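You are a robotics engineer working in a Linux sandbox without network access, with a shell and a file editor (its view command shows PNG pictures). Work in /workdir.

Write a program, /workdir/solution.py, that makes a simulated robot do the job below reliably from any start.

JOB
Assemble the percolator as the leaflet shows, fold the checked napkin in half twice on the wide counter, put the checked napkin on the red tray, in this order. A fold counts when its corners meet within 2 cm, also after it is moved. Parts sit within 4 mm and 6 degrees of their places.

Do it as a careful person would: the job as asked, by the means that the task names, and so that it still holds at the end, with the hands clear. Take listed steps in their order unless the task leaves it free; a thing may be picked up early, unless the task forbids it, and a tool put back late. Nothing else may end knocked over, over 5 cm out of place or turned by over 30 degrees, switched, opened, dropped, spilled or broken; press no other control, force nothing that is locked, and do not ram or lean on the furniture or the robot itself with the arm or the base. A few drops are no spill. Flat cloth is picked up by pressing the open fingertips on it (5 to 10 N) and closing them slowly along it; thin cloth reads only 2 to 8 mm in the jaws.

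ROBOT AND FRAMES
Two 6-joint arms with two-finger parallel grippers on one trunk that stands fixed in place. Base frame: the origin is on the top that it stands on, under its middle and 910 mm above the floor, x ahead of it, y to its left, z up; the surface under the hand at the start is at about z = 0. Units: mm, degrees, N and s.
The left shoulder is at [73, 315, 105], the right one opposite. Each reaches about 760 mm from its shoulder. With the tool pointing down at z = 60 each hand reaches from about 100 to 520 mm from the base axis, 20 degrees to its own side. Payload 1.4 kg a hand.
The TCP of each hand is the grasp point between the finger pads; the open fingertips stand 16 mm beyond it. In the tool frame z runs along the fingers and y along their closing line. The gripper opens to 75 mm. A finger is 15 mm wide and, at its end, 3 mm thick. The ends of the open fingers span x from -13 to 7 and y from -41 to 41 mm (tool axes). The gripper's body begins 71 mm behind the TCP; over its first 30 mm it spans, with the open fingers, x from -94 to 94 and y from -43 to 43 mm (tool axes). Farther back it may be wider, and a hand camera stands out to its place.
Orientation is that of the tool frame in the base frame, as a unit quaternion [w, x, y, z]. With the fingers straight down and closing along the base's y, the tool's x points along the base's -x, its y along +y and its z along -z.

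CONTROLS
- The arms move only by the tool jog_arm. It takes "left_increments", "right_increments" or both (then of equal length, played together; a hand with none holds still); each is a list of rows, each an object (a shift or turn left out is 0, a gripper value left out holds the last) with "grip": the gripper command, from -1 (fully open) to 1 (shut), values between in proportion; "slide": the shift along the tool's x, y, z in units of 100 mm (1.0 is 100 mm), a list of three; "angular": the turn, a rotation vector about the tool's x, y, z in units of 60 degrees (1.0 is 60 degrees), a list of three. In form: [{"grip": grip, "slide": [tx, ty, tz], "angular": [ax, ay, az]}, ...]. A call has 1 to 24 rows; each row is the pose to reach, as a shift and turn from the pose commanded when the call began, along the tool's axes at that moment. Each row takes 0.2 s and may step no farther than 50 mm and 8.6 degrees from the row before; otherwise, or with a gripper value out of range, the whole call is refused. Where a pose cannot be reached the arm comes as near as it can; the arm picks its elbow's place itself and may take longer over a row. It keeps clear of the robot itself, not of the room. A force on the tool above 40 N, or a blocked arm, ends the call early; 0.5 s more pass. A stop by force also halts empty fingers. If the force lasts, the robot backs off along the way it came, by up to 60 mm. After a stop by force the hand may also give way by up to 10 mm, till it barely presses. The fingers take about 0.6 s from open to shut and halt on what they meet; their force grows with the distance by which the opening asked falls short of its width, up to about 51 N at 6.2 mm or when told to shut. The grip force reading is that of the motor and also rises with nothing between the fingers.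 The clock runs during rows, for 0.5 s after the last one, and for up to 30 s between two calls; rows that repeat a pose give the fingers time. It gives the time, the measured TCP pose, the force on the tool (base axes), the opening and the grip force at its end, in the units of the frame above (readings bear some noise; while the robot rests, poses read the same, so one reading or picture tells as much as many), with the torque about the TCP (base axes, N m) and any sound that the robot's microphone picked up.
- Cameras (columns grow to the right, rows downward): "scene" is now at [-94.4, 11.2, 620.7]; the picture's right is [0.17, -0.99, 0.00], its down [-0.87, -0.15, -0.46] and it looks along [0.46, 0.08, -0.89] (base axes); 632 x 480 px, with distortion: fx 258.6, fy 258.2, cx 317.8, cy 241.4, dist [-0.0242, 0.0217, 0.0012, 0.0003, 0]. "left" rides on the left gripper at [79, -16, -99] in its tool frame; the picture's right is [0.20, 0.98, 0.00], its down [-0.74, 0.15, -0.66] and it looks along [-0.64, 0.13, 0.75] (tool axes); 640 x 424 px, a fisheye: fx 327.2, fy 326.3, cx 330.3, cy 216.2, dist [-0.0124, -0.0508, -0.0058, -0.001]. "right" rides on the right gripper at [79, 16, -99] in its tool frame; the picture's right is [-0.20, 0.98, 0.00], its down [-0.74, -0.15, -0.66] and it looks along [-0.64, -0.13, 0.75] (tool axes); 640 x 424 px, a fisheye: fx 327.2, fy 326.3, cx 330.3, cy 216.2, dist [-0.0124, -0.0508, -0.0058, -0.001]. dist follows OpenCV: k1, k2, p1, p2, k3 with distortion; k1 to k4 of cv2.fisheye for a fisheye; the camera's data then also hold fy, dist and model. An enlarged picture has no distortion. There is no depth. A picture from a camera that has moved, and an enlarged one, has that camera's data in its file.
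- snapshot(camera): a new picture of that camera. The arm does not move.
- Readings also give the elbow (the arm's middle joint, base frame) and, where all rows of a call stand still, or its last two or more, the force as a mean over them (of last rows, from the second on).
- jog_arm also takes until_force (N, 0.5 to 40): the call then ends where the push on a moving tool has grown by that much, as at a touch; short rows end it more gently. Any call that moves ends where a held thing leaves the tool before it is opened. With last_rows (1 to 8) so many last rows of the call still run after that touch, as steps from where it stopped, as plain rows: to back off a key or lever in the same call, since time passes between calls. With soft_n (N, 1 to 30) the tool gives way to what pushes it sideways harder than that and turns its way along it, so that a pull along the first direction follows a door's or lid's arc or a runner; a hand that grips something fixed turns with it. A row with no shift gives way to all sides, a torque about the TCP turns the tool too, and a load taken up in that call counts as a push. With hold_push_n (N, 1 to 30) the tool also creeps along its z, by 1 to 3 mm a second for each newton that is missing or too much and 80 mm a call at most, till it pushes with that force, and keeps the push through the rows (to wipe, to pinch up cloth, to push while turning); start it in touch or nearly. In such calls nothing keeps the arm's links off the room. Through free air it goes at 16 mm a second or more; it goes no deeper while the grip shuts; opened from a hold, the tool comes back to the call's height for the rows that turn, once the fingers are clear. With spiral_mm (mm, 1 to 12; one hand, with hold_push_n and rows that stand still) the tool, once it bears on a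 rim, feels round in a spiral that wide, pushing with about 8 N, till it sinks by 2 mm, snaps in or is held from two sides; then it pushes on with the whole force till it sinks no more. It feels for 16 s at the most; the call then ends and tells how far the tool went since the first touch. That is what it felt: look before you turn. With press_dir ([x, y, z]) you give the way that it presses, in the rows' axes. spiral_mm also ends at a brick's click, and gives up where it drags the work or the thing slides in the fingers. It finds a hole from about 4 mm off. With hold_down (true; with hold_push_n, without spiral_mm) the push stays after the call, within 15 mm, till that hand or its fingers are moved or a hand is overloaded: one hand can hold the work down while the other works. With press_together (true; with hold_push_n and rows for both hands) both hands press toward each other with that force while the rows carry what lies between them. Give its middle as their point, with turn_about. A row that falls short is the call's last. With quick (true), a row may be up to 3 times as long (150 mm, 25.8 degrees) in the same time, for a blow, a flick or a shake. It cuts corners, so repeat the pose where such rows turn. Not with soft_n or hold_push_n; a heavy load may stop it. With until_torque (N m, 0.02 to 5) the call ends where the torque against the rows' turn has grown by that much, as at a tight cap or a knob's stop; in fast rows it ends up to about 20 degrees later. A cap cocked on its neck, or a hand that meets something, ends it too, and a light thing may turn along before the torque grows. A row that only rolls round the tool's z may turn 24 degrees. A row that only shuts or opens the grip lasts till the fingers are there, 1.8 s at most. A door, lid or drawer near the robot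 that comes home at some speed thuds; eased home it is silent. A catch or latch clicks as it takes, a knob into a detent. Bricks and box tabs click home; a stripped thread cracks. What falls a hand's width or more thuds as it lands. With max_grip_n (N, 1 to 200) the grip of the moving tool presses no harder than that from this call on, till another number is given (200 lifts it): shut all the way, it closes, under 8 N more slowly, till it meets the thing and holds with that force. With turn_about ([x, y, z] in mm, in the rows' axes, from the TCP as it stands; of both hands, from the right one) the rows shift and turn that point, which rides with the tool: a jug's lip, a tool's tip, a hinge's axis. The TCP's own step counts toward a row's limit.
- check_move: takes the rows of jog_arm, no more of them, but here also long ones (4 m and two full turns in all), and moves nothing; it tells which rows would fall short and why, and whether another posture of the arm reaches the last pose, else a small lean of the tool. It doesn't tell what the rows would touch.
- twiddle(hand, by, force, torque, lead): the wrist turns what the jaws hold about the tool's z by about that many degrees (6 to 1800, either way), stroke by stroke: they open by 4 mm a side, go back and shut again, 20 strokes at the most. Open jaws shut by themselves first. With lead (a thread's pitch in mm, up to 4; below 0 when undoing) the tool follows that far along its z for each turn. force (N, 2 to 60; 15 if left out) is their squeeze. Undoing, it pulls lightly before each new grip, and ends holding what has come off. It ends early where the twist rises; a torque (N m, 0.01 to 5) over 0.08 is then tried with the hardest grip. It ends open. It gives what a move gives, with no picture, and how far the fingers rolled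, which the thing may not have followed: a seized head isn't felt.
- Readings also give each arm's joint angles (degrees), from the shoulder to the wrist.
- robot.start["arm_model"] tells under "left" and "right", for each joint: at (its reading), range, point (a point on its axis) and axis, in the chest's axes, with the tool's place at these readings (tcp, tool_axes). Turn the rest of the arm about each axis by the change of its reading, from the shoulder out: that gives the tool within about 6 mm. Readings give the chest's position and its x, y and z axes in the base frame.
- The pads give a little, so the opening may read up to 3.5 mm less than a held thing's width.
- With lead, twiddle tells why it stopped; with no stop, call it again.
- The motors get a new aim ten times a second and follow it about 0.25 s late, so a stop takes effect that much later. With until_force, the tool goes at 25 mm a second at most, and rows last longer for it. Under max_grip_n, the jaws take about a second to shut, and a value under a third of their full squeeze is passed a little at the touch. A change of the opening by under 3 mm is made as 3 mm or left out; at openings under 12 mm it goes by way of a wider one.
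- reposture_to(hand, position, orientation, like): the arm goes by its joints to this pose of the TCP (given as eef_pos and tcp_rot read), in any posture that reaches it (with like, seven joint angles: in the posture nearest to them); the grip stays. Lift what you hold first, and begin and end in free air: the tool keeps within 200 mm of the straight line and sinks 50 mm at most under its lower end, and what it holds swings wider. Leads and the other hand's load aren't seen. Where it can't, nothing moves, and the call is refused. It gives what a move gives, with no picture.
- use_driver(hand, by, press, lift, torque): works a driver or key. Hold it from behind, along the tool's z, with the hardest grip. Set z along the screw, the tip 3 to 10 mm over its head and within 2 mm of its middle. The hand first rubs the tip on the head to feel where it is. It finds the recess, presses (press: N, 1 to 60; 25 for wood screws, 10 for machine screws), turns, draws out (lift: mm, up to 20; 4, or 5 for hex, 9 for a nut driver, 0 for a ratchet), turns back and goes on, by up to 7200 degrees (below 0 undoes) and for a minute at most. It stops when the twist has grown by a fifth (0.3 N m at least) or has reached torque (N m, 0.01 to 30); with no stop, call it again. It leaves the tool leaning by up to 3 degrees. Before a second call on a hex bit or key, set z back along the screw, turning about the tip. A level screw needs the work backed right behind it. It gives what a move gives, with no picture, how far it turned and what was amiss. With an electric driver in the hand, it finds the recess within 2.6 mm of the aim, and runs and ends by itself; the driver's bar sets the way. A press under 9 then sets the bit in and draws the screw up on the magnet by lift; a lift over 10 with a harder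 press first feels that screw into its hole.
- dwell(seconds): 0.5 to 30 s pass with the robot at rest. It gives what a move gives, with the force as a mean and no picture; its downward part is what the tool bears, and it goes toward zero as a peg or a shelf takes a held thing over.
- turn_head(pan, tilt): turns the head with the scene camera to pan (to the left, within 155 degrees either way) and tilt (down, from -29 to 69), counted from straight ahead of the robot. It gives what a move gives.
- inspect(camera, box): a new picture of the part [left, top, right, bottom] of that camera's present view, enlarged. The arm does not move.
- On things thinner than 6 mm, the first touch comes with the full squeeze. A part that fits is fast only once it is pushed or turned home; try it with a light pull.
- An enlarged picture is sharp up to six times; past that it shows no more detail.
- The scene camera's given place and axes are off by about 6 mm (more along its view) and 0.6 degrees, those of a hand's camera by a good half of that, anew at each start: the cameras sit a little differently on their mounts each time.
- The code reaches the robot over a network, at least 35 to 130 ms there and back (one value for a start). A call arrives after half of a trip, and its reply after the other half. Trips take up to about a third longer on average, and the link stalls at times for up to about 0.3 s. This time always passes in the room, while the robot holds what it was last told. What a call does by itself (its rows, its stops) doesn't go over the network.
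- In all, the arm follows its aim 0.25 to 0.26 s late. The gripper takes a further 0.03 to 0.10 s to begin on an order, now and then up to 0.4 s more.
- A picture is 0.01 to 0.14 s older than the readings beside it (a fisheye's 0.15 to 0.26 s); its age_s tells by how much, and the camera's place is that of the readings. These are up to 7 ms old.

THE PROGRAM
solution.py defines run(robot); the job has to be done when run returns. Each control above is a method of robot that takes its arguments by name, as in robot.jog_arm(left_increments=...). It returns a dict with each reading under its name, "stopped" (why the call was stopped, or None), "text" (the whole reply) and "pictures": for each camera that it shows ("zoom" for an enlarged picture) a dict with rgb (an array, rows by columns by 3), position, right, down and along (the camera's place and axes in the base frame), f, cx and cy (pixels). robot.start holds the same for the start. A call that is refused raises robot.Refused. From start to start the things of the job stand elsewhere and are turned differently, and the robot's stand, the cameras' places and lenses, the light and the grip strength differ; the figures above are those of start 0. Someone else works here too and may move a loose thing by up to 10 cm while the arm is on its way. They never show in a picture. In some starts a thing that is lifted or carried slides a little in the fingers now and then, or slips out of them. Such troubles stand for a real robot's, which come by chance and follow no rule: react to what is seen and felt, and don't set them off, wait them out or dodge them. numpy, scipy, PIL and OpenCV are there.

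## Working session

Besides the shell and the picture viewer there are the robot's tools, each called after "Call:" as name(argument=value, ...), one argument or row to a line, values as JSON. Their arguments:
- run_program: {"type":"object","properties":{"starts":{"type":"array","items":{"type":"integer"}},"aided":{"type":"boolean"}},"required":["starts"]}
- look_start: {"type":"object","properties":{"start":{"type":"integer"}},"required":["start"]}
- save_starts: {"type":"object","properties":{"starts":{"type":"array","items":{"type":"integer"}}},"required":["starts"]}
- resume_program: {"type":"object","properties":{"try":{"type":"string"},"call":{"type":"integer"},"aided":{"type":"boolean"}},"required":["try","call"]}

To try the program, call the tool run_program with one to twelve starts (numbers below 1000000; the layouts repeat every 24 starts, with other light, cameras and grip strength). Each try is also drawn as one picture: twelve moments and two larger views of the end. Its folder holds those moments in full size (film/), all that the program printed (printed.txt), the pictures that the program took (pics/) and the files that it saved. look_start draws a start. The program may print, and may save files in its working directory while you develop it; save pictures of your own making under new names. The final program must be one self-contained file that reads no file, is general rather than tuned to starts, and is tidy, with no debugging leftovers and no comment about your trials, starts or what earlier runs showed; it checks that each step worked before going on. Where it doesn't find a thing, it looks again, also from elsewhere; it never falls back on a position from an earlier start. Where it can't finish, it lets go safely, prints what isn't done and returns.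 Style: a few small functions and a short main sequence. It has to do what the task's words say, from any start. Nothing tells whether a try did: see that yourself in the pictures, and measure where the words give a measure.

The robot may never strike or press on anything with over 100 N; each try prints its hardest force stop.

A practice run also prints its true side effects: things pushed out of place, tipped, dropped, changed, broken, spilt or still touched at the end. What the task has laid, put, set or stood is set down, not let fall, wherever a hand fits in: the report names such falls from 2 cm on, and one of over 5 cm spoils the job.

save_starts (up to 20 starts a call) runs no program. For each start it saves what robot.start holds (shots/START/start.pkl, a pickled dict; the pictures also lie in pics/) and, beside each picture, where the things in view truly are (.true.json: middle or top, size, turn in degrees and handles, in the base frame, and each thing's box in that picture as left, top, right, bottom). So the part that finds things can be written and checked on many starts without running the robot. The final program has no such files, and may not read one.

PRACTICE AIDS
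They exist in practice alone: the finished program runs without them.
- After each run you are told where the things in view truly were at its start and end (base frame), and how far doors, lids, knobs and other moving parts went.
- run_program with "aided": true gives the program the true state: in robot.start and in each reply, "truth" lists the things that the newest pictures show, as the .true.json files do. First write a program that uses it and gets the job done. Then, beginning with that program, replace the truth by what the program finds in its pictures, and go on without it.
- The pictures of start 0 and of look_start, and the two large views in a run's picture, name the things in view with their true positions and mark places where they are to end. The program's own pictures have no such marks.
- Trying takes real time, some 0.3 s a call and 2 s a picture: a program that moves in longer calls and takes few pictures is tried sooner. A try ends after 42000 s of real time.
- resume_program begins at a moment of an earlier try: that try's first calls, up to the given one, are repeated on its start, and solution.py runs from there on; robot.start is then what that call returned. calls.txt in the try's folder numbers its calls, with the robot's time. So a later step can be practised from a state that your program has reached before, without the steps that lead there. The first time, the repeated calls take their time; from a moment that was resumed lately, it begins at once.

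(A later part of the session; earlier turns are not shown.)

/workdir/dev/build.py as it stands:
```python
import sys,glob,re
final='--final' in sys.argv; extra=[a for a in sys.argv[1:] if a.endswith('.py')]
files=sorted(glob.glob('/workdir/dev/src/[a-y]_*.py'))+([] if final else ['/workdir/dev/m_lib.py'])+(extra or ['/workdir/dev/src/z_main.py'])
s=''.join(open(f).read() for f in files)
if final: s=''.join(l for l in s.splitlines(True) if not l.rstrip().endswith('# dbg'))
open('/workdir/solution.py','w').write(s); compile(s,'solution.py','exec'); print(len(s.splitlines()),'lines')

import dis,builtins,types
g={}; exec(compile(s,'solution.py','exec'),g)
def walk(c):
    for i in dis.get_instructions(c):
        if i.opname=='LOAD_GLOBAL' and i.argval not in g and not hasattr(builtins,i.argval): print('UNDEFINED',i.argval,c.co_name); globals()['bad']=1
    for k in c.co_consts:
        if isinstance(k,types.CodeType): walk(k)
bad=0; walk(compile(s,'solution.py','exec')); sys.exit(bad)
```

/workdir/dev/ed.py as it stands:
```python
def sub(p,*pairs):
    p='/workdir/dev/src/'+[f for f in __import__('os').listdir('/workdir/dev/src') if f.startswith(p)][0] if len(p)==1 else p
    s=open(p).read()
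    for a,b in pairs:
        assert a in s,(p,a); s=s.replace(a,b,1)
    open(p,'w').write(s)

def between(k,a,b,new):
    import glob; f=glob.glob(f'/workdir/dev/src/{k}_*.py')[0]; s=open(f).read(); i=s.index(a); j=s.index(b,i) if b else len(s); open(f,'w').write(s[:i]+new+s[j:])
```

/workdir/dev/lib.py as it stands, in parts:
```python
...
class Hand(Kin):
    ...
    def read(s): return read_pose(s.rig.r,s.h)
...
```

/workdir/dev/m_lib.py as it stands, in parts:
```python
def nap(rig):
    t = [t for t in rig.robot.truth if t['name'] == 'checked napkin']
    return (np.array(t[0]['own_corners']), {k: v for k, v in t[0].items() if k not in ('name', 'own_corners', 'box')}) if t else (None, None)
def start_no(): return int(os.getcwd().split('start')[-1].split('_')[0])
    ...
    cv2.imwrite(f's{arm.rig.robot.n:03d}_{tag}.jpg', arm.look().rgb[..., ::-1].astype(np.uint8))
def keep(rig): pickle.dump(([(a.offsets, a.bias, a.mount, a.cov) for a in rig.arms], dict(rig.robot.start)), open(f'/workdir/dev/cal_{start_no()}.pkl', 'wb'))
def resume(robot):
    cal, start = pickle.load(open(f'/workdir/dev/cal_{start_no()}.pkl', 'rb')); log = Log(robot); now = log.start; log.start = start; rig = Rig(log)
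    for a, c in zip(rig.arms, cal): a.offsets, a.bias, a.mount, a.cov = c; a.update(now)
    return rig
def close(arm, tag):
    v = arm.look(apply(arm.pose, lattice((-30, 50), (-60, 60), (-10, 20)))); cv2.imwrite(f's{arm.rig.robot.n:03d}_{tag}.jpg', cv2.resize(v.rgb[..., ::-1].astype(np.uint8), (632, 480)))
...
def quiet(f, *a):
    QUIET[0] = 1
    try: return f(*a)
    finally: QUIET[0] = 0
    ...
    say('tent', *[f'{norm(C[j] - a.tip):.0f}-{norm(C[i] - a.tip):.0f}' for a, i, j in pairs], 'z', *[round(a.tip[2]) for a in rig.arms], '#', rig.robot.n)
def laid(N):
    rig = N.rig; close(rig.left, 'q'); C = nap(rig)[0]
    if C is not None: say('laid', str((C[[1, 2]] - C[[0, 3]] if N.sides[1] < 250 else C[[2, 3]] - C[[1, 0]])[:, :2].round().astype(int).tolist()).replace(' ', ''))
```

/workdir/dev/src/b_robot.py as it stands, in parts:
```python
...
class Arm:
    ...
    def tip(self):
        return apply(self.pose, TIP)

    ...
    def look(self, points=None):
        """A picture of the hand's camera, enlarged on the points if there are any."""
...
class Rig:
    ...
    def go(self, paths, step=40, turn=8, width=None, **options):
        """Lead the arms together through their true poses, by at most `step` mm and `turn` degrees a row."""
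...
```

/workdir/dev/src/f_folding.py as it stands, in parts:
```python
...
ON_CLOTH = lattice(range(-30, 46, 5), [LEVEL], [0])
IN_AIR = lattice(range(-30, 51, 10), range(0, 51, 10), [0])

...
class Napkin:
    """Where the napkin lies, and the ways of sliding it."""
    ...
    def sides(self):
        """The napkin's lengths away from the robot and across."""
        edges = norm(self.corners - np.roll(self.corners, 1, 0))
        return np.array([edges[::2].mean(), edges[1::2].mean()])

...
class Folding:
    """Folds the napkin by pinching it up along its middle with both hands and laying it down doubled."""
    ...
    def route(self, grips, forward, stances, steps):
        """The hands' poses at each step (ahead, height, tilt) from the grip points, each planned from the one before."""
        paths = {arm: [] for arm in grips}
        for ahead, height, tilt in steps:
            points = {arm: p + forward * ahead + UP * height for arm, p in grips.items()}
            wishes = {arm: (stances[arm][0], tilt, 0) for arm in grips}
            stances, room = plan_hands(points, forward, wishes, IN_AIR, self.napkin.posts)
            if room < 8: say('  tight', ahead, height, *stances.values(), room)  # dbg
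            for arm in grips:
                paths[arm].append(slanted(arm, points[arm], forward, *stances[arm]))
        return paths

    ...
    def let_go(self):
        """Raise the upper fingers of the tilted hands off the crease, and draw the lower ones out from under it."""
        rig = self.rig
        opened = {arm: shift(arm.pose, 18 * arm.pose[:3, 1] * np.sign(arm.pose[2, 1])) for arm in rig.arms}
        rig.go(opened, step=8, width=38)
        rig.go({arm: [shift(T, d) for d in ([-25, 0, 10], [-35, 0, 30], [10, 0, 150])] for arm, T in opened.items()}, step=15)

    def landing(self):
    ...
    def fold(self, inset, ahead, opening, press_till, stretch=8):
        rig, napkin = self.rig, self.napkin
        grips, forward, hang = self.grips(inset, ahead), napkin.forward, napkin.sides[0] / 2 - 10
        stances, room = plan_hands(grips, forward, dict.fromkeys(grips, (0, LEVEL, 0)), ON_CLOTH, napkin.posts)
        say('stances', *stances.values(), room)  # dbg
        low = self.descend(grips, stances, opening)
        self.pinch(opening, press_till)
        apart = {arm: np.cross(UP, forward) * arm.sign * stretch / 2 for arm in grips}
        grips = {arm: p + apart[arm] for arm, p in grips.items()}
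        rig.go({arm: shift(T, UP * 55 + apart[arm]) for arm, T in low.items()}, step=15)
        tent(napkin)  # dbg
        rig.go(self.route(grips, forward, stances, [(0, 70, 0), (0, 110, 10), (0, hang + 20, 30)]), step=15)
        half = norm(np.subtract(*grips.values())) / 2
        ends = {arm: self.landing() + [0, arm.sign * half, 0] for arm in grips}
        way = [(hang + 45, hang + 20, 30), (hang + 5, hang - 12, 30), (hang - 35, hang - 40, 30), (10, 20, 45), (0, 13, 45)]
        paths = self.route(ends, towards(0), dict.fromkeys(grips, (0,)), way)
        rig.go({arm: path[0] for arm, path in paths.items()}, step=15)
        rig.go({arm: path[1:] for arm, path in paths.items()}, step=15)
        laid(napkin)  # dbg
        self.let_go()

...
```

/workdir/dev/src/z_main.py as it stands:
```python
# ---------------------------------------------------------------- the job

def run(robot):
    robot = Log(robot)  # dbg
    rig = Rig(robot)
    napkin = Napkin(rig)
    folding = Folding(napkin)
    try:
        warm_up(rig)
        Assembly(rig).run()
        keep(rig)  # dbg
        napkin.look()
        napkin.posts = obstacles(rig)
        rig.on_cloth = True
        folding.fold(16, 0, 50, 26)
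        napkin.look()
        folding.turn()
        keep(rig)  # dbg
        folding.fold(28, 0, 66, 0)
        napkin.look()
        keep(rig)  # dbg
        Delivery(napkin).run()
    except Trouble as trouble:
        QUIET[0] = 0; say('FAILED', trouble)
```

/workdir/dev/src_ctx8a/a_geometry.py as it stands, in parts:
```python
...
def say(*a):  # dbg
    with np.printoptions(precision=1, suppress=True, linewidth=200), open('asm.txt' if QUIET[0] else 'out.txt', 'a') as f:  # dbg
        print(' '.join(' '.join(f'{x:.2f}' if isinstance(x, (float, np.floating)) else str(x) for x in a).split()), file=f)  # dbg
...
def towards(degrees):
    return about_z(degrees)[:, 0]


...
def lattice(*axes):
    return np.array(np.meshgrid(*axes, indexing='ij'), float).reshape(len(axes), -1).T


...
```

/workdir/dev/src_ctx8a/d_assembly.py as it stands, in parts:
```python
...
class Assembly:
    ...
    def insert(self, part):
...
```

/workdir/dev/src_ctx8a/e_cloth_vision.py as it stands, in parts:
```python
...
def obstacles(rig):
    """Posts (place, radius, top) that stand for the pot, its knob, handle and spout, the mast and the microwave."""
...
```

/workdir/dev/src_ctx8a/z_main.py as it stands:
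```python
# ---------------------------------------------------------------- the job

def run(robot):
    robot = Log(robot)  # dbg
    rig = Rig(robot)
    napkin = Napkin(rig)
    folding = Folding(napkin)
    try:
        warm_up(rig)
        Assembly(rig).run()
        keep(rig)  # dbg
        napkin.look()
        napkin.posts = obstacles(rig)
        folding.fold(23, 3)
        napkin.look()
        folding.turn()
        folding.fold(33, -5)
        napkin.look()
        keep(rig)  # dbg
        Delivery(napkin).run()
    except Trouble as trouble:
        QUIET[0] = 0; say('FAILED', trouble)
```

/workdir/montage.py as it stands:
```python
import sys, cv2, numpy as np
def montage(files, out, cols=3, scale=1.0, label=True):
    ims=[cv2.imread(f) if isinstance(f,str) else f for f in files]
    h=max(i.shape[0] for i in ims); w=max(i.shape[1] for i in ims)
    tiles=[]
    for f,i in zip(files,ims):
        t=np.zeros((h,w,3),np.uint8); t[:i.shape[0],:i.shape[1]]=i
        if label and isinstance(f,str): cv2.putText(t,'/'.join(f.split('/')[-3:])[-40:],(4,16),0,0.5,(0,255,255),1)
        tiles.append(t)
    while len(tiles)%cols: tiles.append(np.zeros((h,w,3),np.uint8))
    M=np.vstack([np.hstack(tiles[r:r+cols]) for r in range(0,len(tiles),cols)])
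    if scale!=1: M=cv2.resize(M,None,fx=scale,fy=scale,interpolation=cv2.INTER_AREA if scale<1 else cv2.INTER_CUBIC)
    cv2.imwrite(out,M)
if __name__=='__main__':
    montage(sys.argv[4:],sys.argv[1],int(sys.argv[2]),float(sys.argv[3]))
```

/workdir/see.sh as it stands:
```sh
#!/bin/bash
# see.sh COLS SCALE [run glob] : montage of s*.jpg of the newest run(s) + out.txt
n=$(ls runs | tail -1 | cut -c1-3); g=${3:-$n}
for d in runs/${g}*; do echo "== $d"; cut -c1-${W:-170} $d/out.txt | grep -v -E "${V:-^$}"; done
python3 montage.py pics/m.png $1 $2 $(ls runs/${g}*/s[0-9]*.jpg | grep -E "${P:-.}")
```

Call:
run_program(
  starts=[3,29,42],
  aided=true,
)

```text
start 3: the program ran to its end; ended at 596 s after 452 calls; force stops 0; side effects: none; picture: runs/058_start3/film.png
truly, at the start (base frame, mm): percolator middle [441.0, 120.0, 58.0], turned -131.0 degrees; pump stem middle [281.0, 349.0, 56.0], turned -178.0 degrees; coil spring middle [343.0, 408.0, 12.0], turned -178.0 degrees; coffee strainer middle [407.0, 349.0, 22.0], turned -178.0 degrees; spreader disc middle [402.0, 480.0, 10.0], turned -178.0 degrees; percolator lid middle [278.0, 467.0, 24.0], turned -178.0 degrees; checked napkin middle [392.0, -166.0, 0.0], its own corners [[164.0, -63.0, 1.0], [288.0, -384.0, 1.0], [609.0, -266.0, 1.0], [486.0, 54.0, 1.0]], 100% lying open; wide counter top [400.0, 70.0, 0.0], turned -90.0 degrees; red tray top [339.0, 412.0, 4.0], turned -178.0 degrees; red tray middle [339.0, 412.0, 6.0], turned -178.0 degrees; microwave door middle [481.0, -493.0, 144.0], turned to 0.0 degrees (shut 0.0, open 100.0); microwave time dial middle [236.0, -468.0, 149.0], turned to 0.0 degrees (shut 0.0, open 330.0); microwave stop button middle [258.0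, -477.0, 47.0], slid to -0.0 (shut 0.0, open 2.0); microwave start button middle [214.0, -477.0, 47.0], slid to -0.0 (shut 0.0, open 2.0); orange t-shirt middle [195.0, 794.0, 2.0], its own corners (two of the hem, then the upper outer ends) [[362.0, 1025.0, 2.0], [29.0, 1025.0, 2.0], [-57.0, 679.0, 3.0], [447.0, 679.0, 3.0]], the middle of its top edge [195.0, 591.0, 2.0], 100% lying open; microwave turntable middle [472.0, -663.0, 49.0], turned to 0.0 degrees (shut 0.0, open 90.0)
truly, at the end (base frame, mm): percolator middle [440.0, 120.0, 58.0], turned -132.0 degrees; percolator lid middle [434.0, 113.0, 129.0], turned 121.0 degrees; checked napkin middle [320.0, 393.0, 9.0], its own corners [[399.0, 297.0, 5.0], [386.0, 298.0, 8.0], [419.0, 332.0, 5.0], [418.0, 352.0, 5.0]], 29% lying open; wide counter top [400.0, 70.0, 0.0], turned -90.0 degrees; red tray top [339.0, 412.0, 4.0], turned -178.0 degrees; microwave time dial middle [236.0, -468.0, 149.0], turned to 0.0 degrees (shut 0.0, open 330.0); microwave door middle [481.0, -493.0, 144.0], turned to 0.0 degrees (shut 0.0, open 100.0); microwave stop button middle [258.0, -477.0, 47.0], slid to -0.0 (shut 0.0, open 2.0); red tray middle [339.0, 412.0, 6.0], turned -178.0 degrees; microwave start button middle [214.0, -477.0, 47.0], slid to -0.0 (shut 0.0, open 2.0); glass dish middle [425.0, -678.0, 296.0], turned 180.0 degrees
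truly, parts that move: microwave door turns from 0 (shut) to 100 (open) degrees: 0 at the start, 0 to 0 on the way, 0 at the end; microwave time dial turns from 0 (shut) to 330 (open) degrees: 0 at the start, 0 to 0 on the way, 0 at the end; microwave stop button slides from 0 (shut) to 2 (open) mm: -0 at the start, -0 to -0 on the way, -0 at the end; microwave start button slides from 0 (shut) to 2 (open) mm: -0 at the start, -0 to -0 on the way, -0 at the end; microwave turntable turns from 0 (shut) to 90 (open) degrees: 0 at the start, 0 to 0 on the way, 0 at the end; toaster cancel button slides from 0 (shut) to 2 (open) mm: -0 at the start, -0 to -0 on the way, -0 at the end; toaster browning dial turns from 0 (shut) to 250 (open) degrees: 100 at the start, 100 to 100 on the way, 100 at the end; peninsula middle drawer slides from 0 (shut) to 382 (open) mm: 0 at the start, 0 to 0 on the way, 0 at the end

start 29: the program ran to its end; ended at 408 s after 328 calls; force stops 0; side effects: none; picture: runs/058_start29/film.png
truly, at the start (base frame, mm): percolator middle [386.0, 98.0, 58.0], turned -168.0 degrees; pump stem middle [278.0, 461.0, 56.0], turned 86.0 degrees; coil spring middle [329.0, 393.0, 12.0], turned 86.0 degrees; coffee strainer middle [263.0, 336.0, 22.0], turned 86.0 degrees; spreader disc middle [394.0, 326.0, 10.0], turned 86.0 degrees; percolator lid middle [395.0, 450.0, 24.0], turned 86.0 degrees; checked napkin middle [353.0, -197.0, 0.0], its own corners [[136.0, -73.0, 1.0], [228.0, -403.0, 1.0], [560.0, -318.0, 1.0], [468.0, 12.0, 1.0]], 100% lying open; wide counter top [400.0, 70.0, 0.0], turned -90.0 degrees; red tray top [333.0, 397.0, 4.0], turned 86.0 degrees; red tray middle [333.0, 397.0, 6.0], turned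 86.0 degrees; microwave door middle [481.0, -493.0, 144.0], turned to 0.0 degrees (shut 0.0, open 100.0); microwave time dial middle [236.0, -468.0, 149.0], turned to 0.0 degrees (shut 0.0, open 330.0); microwave stop button middle [258.0, -477.0, 47.0], slid to -0.0 (shut 0.0, open 2.0); orange t-shirt middle [195.0, 794.0, 2.0], its own corners (two of the hem, then the upper outer ends) [[362.0, 1025.0, 2.0], [29.0, 1025.0, 2.0], [-57.0, 679.0, 3.0], [447.0, 679.0, 3.0]], the middle of its top edge [195.0, 591.0, 2.0], 100% lying open; microwave start button middle [214.0, -477.0, 47.0], slid to -0.0 (shut 0.0, open 2.0); microwave turntable middle [472.0, -663.0, 49.0], turned to 0.0 degrees (shut 0.0, open 90.0)
truly, at the end (base frame, mm): percolator middle [386.0, 99.0, 58.0], turned -169.0 degrees; percolator lid middle [376.0, 97.0, 129.0], turned 29.0 degrees; checked napkin middle [349.0, -198.0, 7.0], its own corners [[451.0, -143.0, 1.0], [455.0, -146.0, 1.0], [422.0, -112.0, 1.0], [398.0, -103.0, 1.0]], 29% lying open; wide counter top [400.0, 70.0, 0.0], turned -90.0 degrees; red tray top [333.0, 397.0, 4.0], turned 86.0 degrees; microwave door middle [481.0, -493.0, 144.0], turned to 0.0 degrees (shut 0.0, open 100.0); microwave start button middle [214.0, -477.0, 47.0], slid to -0.0 (shut 0.0, open 2.0); red tray middle [333.0, 397.0, 6.0], turned 86.0 degrees
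truly, parts that move: microwave door turns from 0 (shut) to 100 (open) degrees: 0 at the start, 0 to 0 on the way, 0 at the end; microwave time dial turns from 0 (shut) to 330 (open) degrees: 0 at the start, 0 to 0 on the way, 0 at the end; microwave stop button slides from 0 (shut) to 2 (open) mm: -0 at the start, -0 to -0 on the way, -0 at the end; microwave start button slides from 0 (shut) to 2 (open) mm: -0 at the start, -0 to -0 on the way, -0 at the end; microwave turntable turns from 0 (shut) to 90 (open) degrees: 0 at the start, 0 to 0 on the way, 0 at the end; toaster cancel button slides from 0 (shut) to 2 (open) mm: -0 at the start, -0 to -0 on the way, -0 at the end; toaster browning dial turns from 0 (shut) to 250 (open) degrees: 100 at the start, 100 to 100 on the way, 100 at the end
Trying again: the strainer is not where it was seen
Trying again: stopped in row 5 (left hand): the held thing left the tool; the commanded pose is now the measured one

start 42: the program ran to its end; ended at 594 s after 462 calls; force stops 0; side effects: none; picture: runs/058_start42/film.png
truly, at the start (base frame, mm): percolator middle [439.0, 66.0, 58.0], turned 9.0 degrees; pump stem middle [260.0, 223.0, 56.0], turned -161.0 degrees; coil spring middle [303.0, 296.0, 12.0], turned -161.0 degrees; coffee strainer middle [381.0, 257.0, 22.0], turned -161.0 degrees; spreader disc middle [339.0, 382.0, 10.0], turned -161.0 degrees; percolator lid middle [224.0, 335.0, 24.0], turned -161.0 degrees; checked napkin middle [376.0, -256.0, 0.0], its own corners [[175.0, -107.0, 1.0], [229.0, -446.0, 1.0], [568.0, -398.0, 1.0], [513.0, -60.0, 1.0]], 100% lying open; wide counter top [400.0, 20.0, 0.0], turned -90.0 degrees; red tray top [297.0, 299.0, 4.0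], turned -161.0 degrees; red tray middle [297.0, 299.0, 6.0], turned -161.0 degrees; microwave door middle [481.0, -543.0, 144.0], turned to 0.0 degrees (shut 0.0, open 100.0); microwave time dial middle [236.0, -518.0, 149.0], turned to 0.0 degrees (shut 0.0, open 330.0); microwave stop button middle [258.0, -527.0, 47.0], slid to -0.0 (shut 0.0, open 2.0); percolator leaflet middle [680.0, 210.0, 133.0], turned -99.0 degrees; microwave start button middle [214.0, -527.0, 47.0], slid to -0.0 (shut 0.0, open 2.0); splint basket middle [630.0, 630.0, 43.0], turned -180.0 degrees
truly, at the end (base frame, mm): percolator middle [442.0, 65.0, 58.0], turned 11.0 degrees; percolator lid middle [452.0, 67.0, 129.0], turned 114.0 degrees; checked napkin middle [278.0, 281.0, 9.0], its own corners [[378.0, 220.0, 5.0], [377.0, 226.0, 6.0], [387.0, 235.0, 5.0], [375.0, 245.0, 5.0]], 27% lying open; wide counter top [400.0, 20.0, 0.0], turned -90.0 degrees; red tray top [299.0, 294.0, 4.0], turned -161.0 degrees; microwave time dial middle [236.0, -518.0, 149.0], turned to 0.0 degrees (shut 0.0, open 330.0); red tray middle [299.0, 294.0, 6.0], turned -161.0 degrees; microwave door middle [481.0, -543.0, 144.0], turned to 0.0 degrees (shut 0.0, open 100.0); microwave stop button middle [258.0, -527.0, 47.0], slid to -0.0 (shut 0.0, open 2.0); microwave start button middle [214.0, -527.0, 47.0], slid to -0.0 (shut 0.0, open 2.0)
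truly, parts that move: microwave door turns from 0 (shut) to 100 (open) degrees: 0 at the start, 0 to 0 on the way, 0 at the end; microwave time dial turns from 0 (shut) to 330 (open) degrees: 0 at the start, 0 to 0 on the way, 0 at the end; microwave stop button slides from 0 (shut) to 2 (open) mm: -0 at the start, -0 to -0 on the way, -0 at the end; microwave start button slides from 0 (shut) to 2 (open) mm: -0 at the start, -0 to -0 on the way, -0 at the end; microwave turntable turns from 0 (shut) to 90 (open) degrees: 0 at the start, 0 to 0 on the way, 0 at the end; toaster cancel button slides from 0 (shut) to 2 (open) mm: -0 at the start, -0 to -0 on the way, -0 at the end; toaster browning dial turns from 0 (shut) to 250 (open) degrees: 100 at the start, 100 to 100 on the way, 100 at the end
```

```bash
cd /workdir; V='^mount|approach|^stances' P='_[g].jpg|look' W=170 ./see.sh 8 0.37
```

```text
== runs/058_start29
ASM [-0.7 -1.2 4. 0. ] [-0.7 -2.2 48. 0. ] [-1.7 -1.2 64. 0. ] [ -1.7 -1.2 100. 0. ] [ -0.7 -0.2 109. 0. ] 232.70
look [ 348. -197.] 15 [346. 342.] gaps z 3 # 202
level [19 0 -15 -13 0] [13 10 0 12 0]
pinch 1.70 1.70
tent 147-146 146-148 z 35 40 # 233
laid [[-5,-8],[-5,-7]]
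look [ 346. -197.] 4 [166. 345.] gaps 9 9 [[-6,-8],[-5,-8]] z 17 # 241
turn 91.70 [-25.7 -3.6 0. ]
slid [-21. -5. 91.] 22
look [ 318. -203.] 0 [337. 170.] gaps 9 9 [[7,-5],[8,-5]] z 17 # 285
turn 0.42 [2.3 2.8 0. ]
level [-23 0 -17 -11 0 0 -9 -9 0] [0 19 0 0 11 12 0]
pinch 10.70 2.30
tent 149-155 148-138 z 35 34 # 315
laid [[4,-3],[23,-11]]
look [ 359. -212.] -6 [181. 158.] gaps 5 42 66 47 71 26 [[21,-15],[26,-17],[-11,13],[-36,19]] z 40 # 323
look [ 360. -211.] -7 [181. 159.] gaps 5 42 66 47 71 26 [[21,-14],[26,-17],[-11,13],[-36,19]] z 40 # 324
lane [ 360. -211. 173.] [ 250. -100. 104.] 63.99
cal r [ 2. -2. 3. 0. -0. 0.] 0.36 0.98
FAILED the napkin is not where it was seen
== runs/058_start3
ASM [1.4 0.1 4. 0. ] [ 1.4 1.1 48. 0. ] [ 1.4 0.1 64. 0. ] [ 1.4 0.1 100. 0. ] [ 0.4 0.1 109. 0. ] 209.50
look [ 395. -165.] 20 [346. 338.] gaps z 3 # 172
level [17 0 0] [22 0 23 0]
pinch 2.10 2.10
tent 143-148 139-149 z 38 37 # 200
laid [[-8,-7],[-6,-9]]
look [ 343. -179.] 3 [168. 343.] gaps 11 10 [[-8,-6],[-6,-9]] z 16 # 208
turn 93.12 [-23. -10.6 0. ]
slid [-21. -14. 93.] 15
look [ 324. -194.] 0 [336. 167.] gaps 11 9 [[6,-7],[9,-6]] z 17 # 244
turn 0.43 [-3.6 4.4 0. ]
NOTE stopped in row 4 (right hand): the held thing left the tool; the commanded pose is now the measured one []
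level [-26 -20 -12 -13 0 -16 0 0 0] [-32 20 21 0 0 0 11 0]
pinch 11.20 3.10
tent 141-154 144-145 z 28 40 # 274
laid [[-1,-13],[25,-6]]
look [ 356. -222.] -10 [188. 164.] gaps 13 41 63 51 71 25 [[23,-8],[25,-21],[-11,15],[-36,14]] z 38 # 282
look [ 357. -222.] -10 [188. 164.] gaps 13 41 63 51 71 25 [[23,-9],[25,-21],[-11,15],[-36,15]] z 38 # 283
lane [ 357. -222. 170.] [270. -80. 116.] 86.24
slid [-88. 143. -54.] 15
look [276. -72.] 37 [157. 188.] gaps 14 40 61 51 70 24 [[-12,-20],[-25,-21],[17,9],[20,33]] z 37 # 325
lane [276. -72. 127.] [270. 90. 109.] 30.85
slid [ -6. 163. -18.] 19
look [271. 99.] 19 [158. 187.] gaps 13 41 62 50 68 24 [[-10,-22],[-23,-22],[16,10],[18,33]] z 38 # 372
lane [271. 99. 109.] [270. 150. 74.] 28.88
slid [ -1. 53. -34.] 10
look [272. 161.] -19 [158. 190.] gaps 14 40 61 49 68 24 [[-9,-22],[-22,-22],[15,10],[16,34]] z 37 # 402
rolled 6.30
look [352. 408.] -20 [145. 193.] gaps 14 41 59 48 64 20 [[-8,-23],[-21,-21],[14,12],[15,32]] z 36 # 421
tidy -10.28
slid [-7. -1. 23.] 15
look [336. 392.] 5 [149. 191.] gaps 13 40 58 47 63 20 [[-8,-22],[-21,-20],[15,11],[15,31]] z 36 # 452
tidy -16.91
== runs/058_start42
ASM [-1.4 -1.5 4. 0. ] [-0.4 -0.5 48. 0. ] [-1.4 -1.5 64. 0. ] [ -1.4 -1.5 100. 0. ] [ 0.6 -0.5 109. 0. ] 208.20
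look [ 384. -252.] 8 [343. 341.] gaps z 3 # 173
level [13 -11 0 -12 -12 -11 0] [26 0 24 0]
pinch 1.70 1.70
tent 135-159 134-160 z 30 33 # 205
laid [[0,-7],[2,-11]]
look [ 348. -232.] 4 [161. 345.] gaps 10 7 [[0,-7],[1,-10]] z 17 # 213
turn 92.13 [-28. -5.1 0. ]
slid [-25. -11. 92.] 18
look [ 318. -248.] -5 [345. 162.] gaps 11 7 [[7,0],[11,2]] z 18 # 252
turn 5.07 [ 1.5 10.4 0. ]
NOTE stopped in row 3 (right hand): the held thing left the tool; the commanded pose is now the measured one []
level [-20 -16 -14 -14 0 0 0 0] [-23 36 37 -27 0 25 0 11 -15 17 0 0]
pinch 2.70 2.10
tent 133-165 137-149 z 39 42 # 286
laid [[-2,4],[27,16]]
look [ 356. -287.] 10 [171. 180.] gaps 5 21 35 16 33 31 [[10,-9],[9,-3],[5,12],[-24,0]] z 37 # 294
look [ 356. -287.] 10 [172. 180.] gaps 5 21 35 16 33 31 [[10,-9],[9,-3],[5,12],[-24,0]] z 37 # 295
lane [ 356. -287. 190.] [ 290. -140. 122.] 72.40
slid [-65. 150. -67.] 14
look [ 296. -136.] 40 [162. 175.] gaps 5 20 34 15 33 31 [[-9,-8],[-4,-9],[11,-7],[3,23]] z 38 # 337
lane [ 296. -136. 130.] [290. -80. 122.] 88.42
slid [-7. 57. -8.] 5
look [293. -76.] 33 [161. 175.] gaps 5 20 35 15 33 30 [[-9,-9],[-4,-9],[10,-6],[3,24]] z 38 # 360
lane [293. -76. 123.] [290. 20. 86.] 32.81
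slid [ -3. 98. -36.] 29
look [291. 32.] -7 [161. 176.] gaps 5 20 34 15 33 29 [[-9,-9],[-4,-9],[11,-5],[2,23]] z 38 # 413
rolled 7.40
look [323. 300.] -7 [159. 179.] gaps 5 18 26 15 21 15 [[-5,-10],[-5,-5],[9,1],[1,14]] z 40 # 432
tidy 0.57
slid [-10. -7. 25.] 14
look [301. 283.] 22 [160. 175.] gaps 6 17 25 13 19 16 [[-6,-10],[-4,-4],[8,0],[1,14]] z 38 # 462
tidy -18.54
```

```bash
cd /workdir; cp -r dev/src dev/src_ctx8b
python3 montage.py pics/m.png 6 0.5 $(for d in runs/058*; do ls $d/s[0-9]*.jpg | grep -E '_[otq].jpg|look' | grep -A1 -E '_[otq].jpg' | grep -v '^--' | tail -6; done)
```

```text
(no output)
```

View /workdir/pics/m.png

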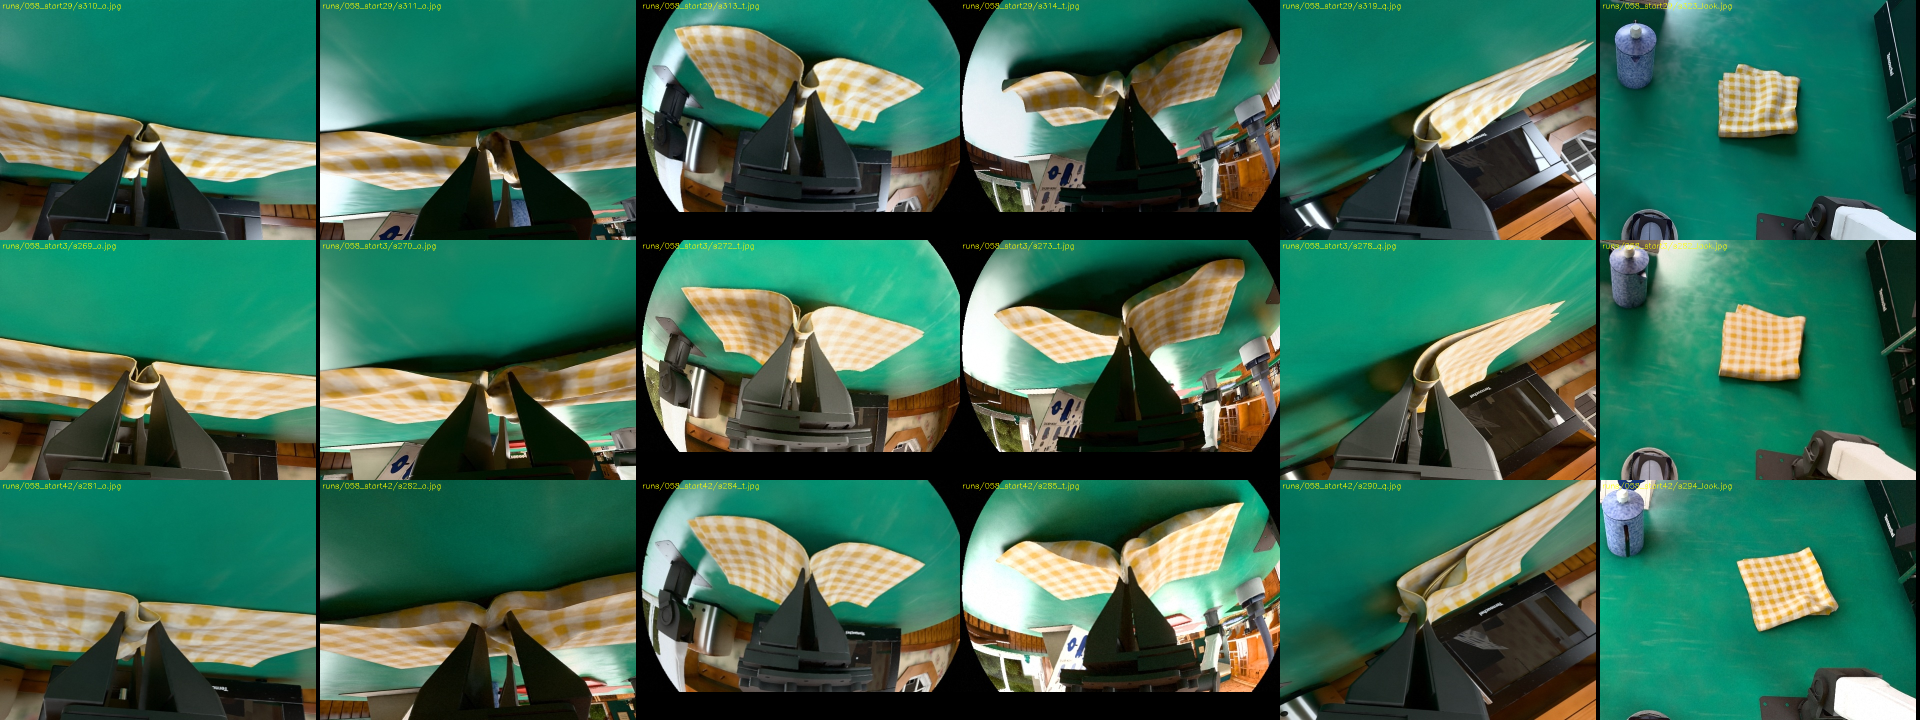

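```bash
cd /workdir; cat > crop.py <<'E'
import sys,cv2,numpy as np
cols=int(sys.argv[1]); sc=float(sys.argv[2]); ims=[]
for f in sys.argv[3:]:
    im=cv2.imread(f)[150:400,150:480].astype(np.float32); im=255*(im/np.percentile(im,99)).clip(0,1)**.7
    im=cv2.resize(im.astype(np.uint8),None,fx=sc,fy=sc); cv2.putText(im,f[5:].replace('start',''),(2,12),0,.4,(0,255,255),1); ims.append(im)
while len(ims)%cols: ims.append(ims[0]*0)
cv2.imwrite('pics/m.png',np.vstack([np.hstack(ims[i:i+cols]) for i in range(0,len(ims),cols)]))
E
python3 crop.py 4 1.2 $(ls runs/058_start3/*_o.jpg runs/058_start29/*_o.jpg) $(ls runs/057*/*_o.jpg | sed -n '2,5p')
```

```text
(no output)
```

View /workdir/pics/m.png

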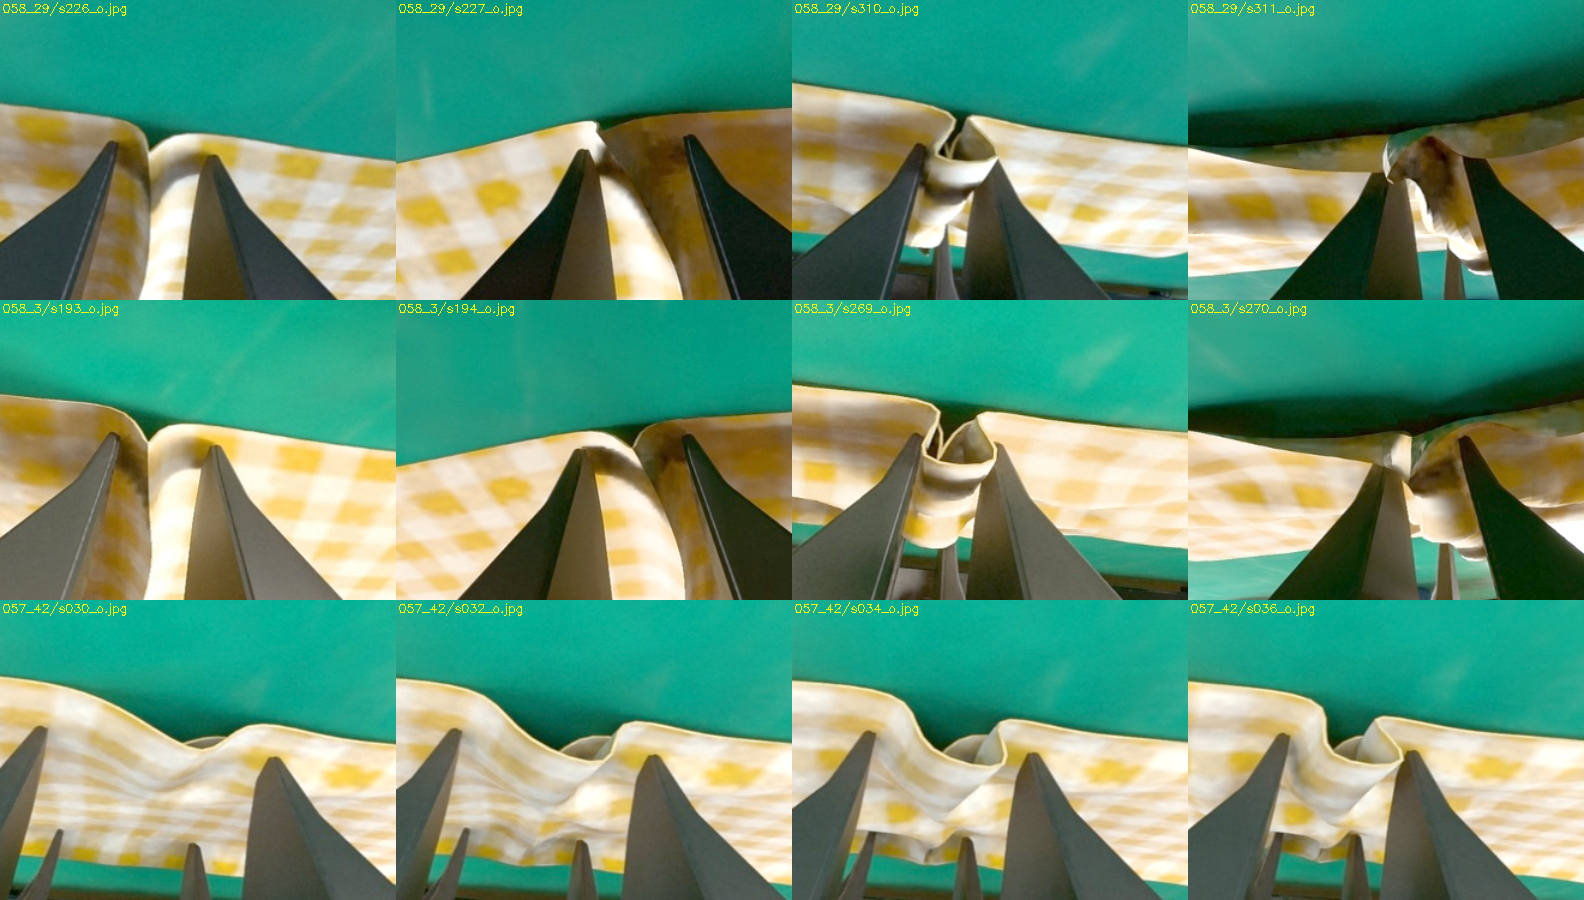

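```bash
cd /workdir; cat > /tmp/e.py <<'E'
import sys; sys.path.insert(0,'/workdir/dev')
from ed import sub, between
sub('f',("IN_AIR = lattice(range(-30, 51, 10), range(0, 51, 10), [0])","IN_AIR = lattice(range(-30, 51, 5), range(0, 51, 10), [0])"),
("paths = self.route(ends, towards(0), dict.fromkeys(grips, (0,)), way)","paths = self.route(ends, towards(0), stances, way)"),
("            if room < 8: say(","            if room < 8 or height < 15: say("),
("        rig.go(opened, step=8, width=38)\n","        rig.go(opened, step=8, width=38)\n        laid(self.napkin)  # dbg\n"))
s=open('/workdir/dev/m_lib.py').read()
s=s[:s.index('def laid(N)')]+'''def laid(N):
    rig = N.rig; close(rig.left, 'q'); C = nap(rig)[0]
    if C is not None and N.sides[1] < 250: say('laid', C.mean(0)[:2].round(), str((C - C.mean(0))[:, :2].round().astype(int).tolist()).replace(' ', ''), *[a.tip.round() for a in rig.arms])
'''
open('/workdir/dev/m_lib.py','w').write(s)
E
python3 /tmp/e.py; cat > dev/m_k6.py <<'E'
def run(robot):
    rig = resume(robot); rig.on_cloth = True; napkin = Napkin(rig); quiet(napkin.look); napkin.posts = obstacles(rig)
    try: Folding(napkin).fold(*{3: (28, 2, 50, 0), 29: (28, 2, 50, 14), 42: (20, 2, 50, 0)}[start_no()]); napkin.look()
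    except Trouble as t: say('FAILED', t)
E
python3 dev/build.py dev/m_k6.py
```

```text
1378 lines
```

Call:
resume_program(
  try="058_start3",
  call=244,
  aided=true,
)

```text
start 3: the program ran to its end; ended at 390 s after 40 calls; force stops 0; side effects: none; picture: runs/059_start3/film.png
truly, at the start (base frame, mm): percolator middle [441.0, 120.0, 58.0], turned -131.0 degrees; pump stem middle [281.0, 349.0, 56.0], turned -178.0 degrees; coil spring middle [343.0, 408.0, 12.0], turned -178.0 degrees; coffee strainer middle [407.0, 349.0, 22.0], turned -178.0 degrees; spreader disc middle [402.0, 480.0, 10.0], turned -178.0 degrees; percolator lid middle [278.0, 467.0, 24.0], turned -178.0 degrees; checked napkin middle [392.0, -166.0, 0.0], its own corners [[164.0, -63.0, 1.0], [288.0, -384.0, 1.0], [609.0, -266.0, 1.0], [486.0, 54.0, 1.0]], 100% lying open; wide counter top [400.0, 70.0, 0.0], turned -90.0 degrees; red tray top [339.0, 412.0, 4.0], turned -178.0 degrees; red tray middle [339.0, 412.0, 6.0], turned -178.0 degrees; microwave door middle [481.0, -493.0, 144.0], turned to 0.0 degrees (shut 0.0, open 100.0); microwave time dial middle [236.0, -468.0, 149.0], turned to 0.0 degrees (shut 0.0, open 330.0); microwave stop button middle [258.0, -477.0, 47.0], slid to -0.0 (shut 0.0, open 2.0); microwave start button middle [214.0, -477.0, 47.0], slid to -0.0 (shut 0.0, open 2.0); orange t-shirt middle [195.0, 794.0, 2.0], its own corners (two of the hem, then the upper outer ends) [[362.0, 1025.0, 2.0], [29.0, 1025.0, 2.0], [-57.0, 679.0, 3.0], [447.0, 679.0, 3.0]], the middle of its top edge [195.0, 591.0, 2.0], 100% lying open; microwave turntable middle [472.0, -663.0, 49.0], turned to 0.0 degrees (shut 0.0, open 90.0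)
truly, at the end (base frame, mm): percolator middle [440.0, 120.0, 58.0], turned -132.0 degrees; percolator lid middle [434.0, 113.0, 129.0], turned 121.0 degrees; checked napkin middle [358.0, -232.0, 9.0], its own corners [[415.0, -178.0, 1.0], [462.0, -309.0, 1.0], [380.0, -86.0, 1.0], [390.0, -106.0, 1.0]], 38% lying open; wide counter top [400.0, 70.0, 0.0], turned -90.0 degrees; red tray top [339.0, 412.0, 4.0], turned -178.0 degrees; microwave time dial middle [236.0, -468.0, 149.0], turned to 0.0 degrees (shut 0.0, open 330.0); microwave door middle [481.0, -493.0, 144.0], turned to 0.0 degrees (shut 0.0, open 100.0); microwave stop button middle [258.0, -477.0, 47.0], slid to -0.0 (shut 0.0, open 2.0); microwave start button middle [214.0, -477.0, 47.0], slid to -0.0 (shut 0.0, open 2.0); red tray middle [339.0, 412.0, 6.0], turned -178.0 degrees; glass dish middle [425.0, -678.0, 296.0], turned 180.0 degrees
truly, parts that move: microwave door turns from 0 (shut) to 100 (open) degrees: 0 at the start, 0 to 0 on the way, 0 at the end; microwave time dial turns from 0 (shut) to 330 (open) degrees: 0 at the start, 0 to 0 on the way, 0 at the end; microwave stop button slides from 0 (shut) to 2 (open) mm: -0 at the start, -0 to -0 on the way, -0 at the end; microwave start button slides from 0 (shut) to 2 (open) mm: -0 at the start, -0 to -0 on the way, -0 at the end; microwave turntable turns from 0 (shut) to 90 (open) degrees: 0 at the start, 0 to 0 on the way, 0 at the end; toaster cancel button slides from 0 (shut) to 2 (open) mm: -0 at the start, -0 to -0 on the way, -0 at the end; toaster browning dial turns from 0 (shut) to 250 (open) degrees: 100 at the start, 100 to 100 on the way, 100 at the end
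```

Call:
resume_program(
  try="058_start29",
  call=285,
  aided=true,
)

```text
start 29: the program ran to its end; ended at 420 s after 53 calls; force stops 0; side effects: none; picture: runs/060_start29/film.png
truly, at the start (base frame, mm): percolator middle [386.0, 98.0, 58.0], turned -168.0 degrees; pump stem middle [278.0, 461.0, 56.0], turned 86.0 degrees; coil spring middle [329.0, 393.0, 12.0], turned 86.0 degrees; coffee strainer middle [263.0, 336.0, 22.0], turned 86.0 degrees; spreader disc middle [394.0, 326.0, 10.0], turned 86.0 degrees; percolator lid middle [395.0, 450.0, 24.0], turned 86.0 degrees; checked napkin middle [353.0, -197.0, 0.0], its own corners [[136.0, -73.0, 1.0], [228.0, -403.0, 1.0], [560.0, -318.0, 1.0], [468.0, 12.0, 1.0]], 100% lying open; wide counter top [400.0, 70.0, 0.0], turned -90.0 degrees; red tray top [333.0, 397.0, 4.0], turned 86.0 degrees; red tray middle [333.0, 397.0, 6.0], turned 86.0 degrees; microwave door middle [481.0, -493.0, 144.0], turned to 0.0 degrees (shut 0.0, open 100.0); microwave time dial middle [236.0, -468.0, 149.0], turned to 0.0 degrees (shut 0.0, open 330.0); microwave stop button middle [258.0, -477.0, 47.0], slid to -0.0 (shut 0.0, open 2.0); orange t-shirt middle [195.0, 794.0, 2.0], its own corners (two of the hem, then the upper outer ends) [[362.0, 1025.0, 2.0], [29.0, 1025.0, 2.0], [-57.0, 679.0, 3.0], [447.0, 679.0, 3.0]], the middle of its top edge [195.0, 591.0, 2.0], 100% lying open; microwave start button middle [214.0, -477.0, 47.0], slid to -0.0 (shut 0.0, open 2.0); microwave turntable middle [472.0, -663.0, 49.0], turned to 0.0 degrees (shut 0.0, open 90.0)
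truly, at the end (base frame, mm): percolator middle [386.0, 99.0, 58.0], turned -169.0 degrees; percolator lid middle [376.0, 97.0, 129.0], turned 29.0 degrees; checked napkin middle [367.0, -237.0, 11.0], its own corners [[361.0, -256.0, 1.0], [459.0, -287.0, 1.0], [428.0, -120.0, 1.0], [408.0, -109.0, 1.0]], 34% lying open; red tray top [333.0, 397.0, 4.0], turned 86.0 degrees; microwave time dial middle [236.0, -468.0, 149.0], turned to 0.0 degrees (shut 0.0, open 330.0); microwave door middle [481.0, -493.0, 144.0], turned to 0.0 degrees (shut 0.0, open 100.0); microwave stop button middle [258.0, -477.0, 47.0], slid to -0.0 (shut 0.0, open 2.0); red tray middle [333.0, 397.0, 6.0], turned 86.0 degrees; microwave start button middle [214.0, -477.0, 47.0], slid to -0.0 (shut 0.0, open 2.0); glass dish middle [425.0, -678.0, 296.0], turned 180.0 degrees
truly, parts that move: microwave door turns from 0 (shut) to 100 (open) degrees: 0 at the start, 0 to 0 on the way, 0 at the end; microwave time dial turns from 0 (shut) to 330 (open) degrees: 0 at the start, 0 to 0 on the way, 0 at the end; microwave stop button slides from 0 (shut) to 2 (open) mm: -0 at the start, -0 to -0 on the way, -0 at the end; microwave start button slides from 0 (shut) to 2 (open) mm: -0 at the start, -0 to -0 on the way, -0 at the end; microwave turntable turns from 0 (shut) to 90 (open) degrees: 0 at the start, 0 to 0 on the way, 0 at the end; toaster cancel button slides from 0 (shut) to 2 (open) mm: -0 at the start, -0 to -0 on the way, -0 at the end; toaster browning dial turns from 0 (shut) to 250 (open) degrees: 100 at the start, 100 to 100 on the way, 100 at the end
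```

Call:
resume_program(
  try="058_start42",
  call=252,
  aided=true,
)

```text
start 42: the program ran to its end; ended at 386 s after 44 calls; force stops 0; side effects: none; picture: runs/061_start42/film.png
truly, at the start (base frame, mm): percolator middle [439.0, 66.0, 58.0], turned 9.0 degrees; pump stem middle [260.0, 223.0, 56.0], turned -161.0 degrees; coil spring middle [303.0, 296.0, 12.0], turned -161.0 degrees; coffee strainer middle [381.0, 257.0, 22.0], turned -161.0 degrees; spreader disc middle [339.0, 382.0, 10.0], turned -161.0 degrees; percolator lid middle [224.0, 335.0, 24.0], turned -161.0 degrees; checked napkin middle [376.0, -256.0, 0.0], its own corners [[175.0, -107.0, 1.0], [229.0, -446.0, 1.0], [568.0, -398.0, 1.0], [513.0, -60.0, 1.0]], 100% lying open; wide counter top [400.0, 20.0, 0.0], turned -90.0 degrees; red tray top [297.0, 299.0, 4.0], turned -161.0 degrees; red tray middle [297.0, 299.0, 6.0], turned -161.0 degrees; microwave door middle [481.0, -543.0, 144.0], turned to 0.0 degrees (shut 0.0, open 100.0); microwave time dial middle [236.0, -518.0, 149.0], turned to 0.0 degrees (shut 0.0, open 330.0); microwave stop button middle [258.0, -527.0, 47.0], slid to -0.0 (shut 0.0, open 2.0); percolator leaflet middle [680.0, 210.0, 133.0], turned -99.0 degrees; microwave start button middle [214.0, -527.0, 47.0], slid to -0.0 (shut 0.0, open 2.0); splint basket middle [630.0, 630.0, 43.0], turned -180.0 degrees
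truly, at the end (base frame, mm): percolator middle [439.0, 66.0, 58.0], turned 9.0 degrees; percolator lid middle [449.0, 67.0, 129.0], turned 112.0 degrees; checked napkin middle [332.0, -258.0, 12.0], its own corners [[336.0, -162.0, 1.0], [410.0, -190.0, 1.0], [408.0, -176.0, 1.0], [325.0, -191.0, 1.0]], 24% lying open; wide counter top [400.0, 20.0, 0.0], turned -90.0 degrees; red tray top [299.0, 294.0, 4.0], turned -161.0 degrees; microwave time dial middle [236.0, -518.0, 149.0], turned to 0.0 degrees (shut 0.0, open 330.0); red tray middle [299.0, 294.0, 6.0], turned -161.0 degrees; microwave door middle [481.0, -543.0, 144.0], turned to 0.0 degrees (shut 0.0, open 100.0); microwave stop button middle [258.0, -527.0, 47.0], slid to -0.0 (shut 0.0, open 2.0); microwave start button middle [214.0, -527.0, 47.0], slid to -0.0 (shut 0.0, open 2.0)
truly, parts that move: microwave door turns from 0 (shut) to 100 (open) degrees: 0 at the start, 0 to 0 on the way, 0 at the end; microwave time dial turns from 0 (shut) to 330 (open) degrees: 0 at the start, 0 to 0 on the way, 0 at the end; microwave stop button slides from 0 (shut) to 2 (open) mm: -0 at the start, -0 to -0 on the way, -0 at the end; microwave start button slides from 0 (shut) to 2 (open) mm: -0 at the start, -0 to -0 on the way, -0 at the end; microwave turntable turns from 0 (shut) to 90 (open) degrees: 0 at the start, 0 to 0 on the way, 0 at the end; toaster cancel button slides from 0 (shut) to 2 (open) mm: -0 at the start, -0 to -0 on the way, -0 at the end; toaster browning dial turns from 0 (shut) to 250 (open) degrees: 100 at the start, 100 to 100 on the way, 100 at the end
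```

```bash
cd /workdir; V='^mount|approach' P='_[oq].jpg|s0[3-9]._look' W=200 ./see.sh 5 0.55 '0[56][901]_start[0-9]*[329]' 2>&1 | sed -n '/059/,$p';  python3 montage.py pics/m.png 6 0.5 $(for d in runs/059* runs/060* runs/061*; do ls $d/s[0-9]*.jpg | grep -E '_[otq].jpg|look' | tail -7 | sed 4d; done)
```

```text
(no output)
```

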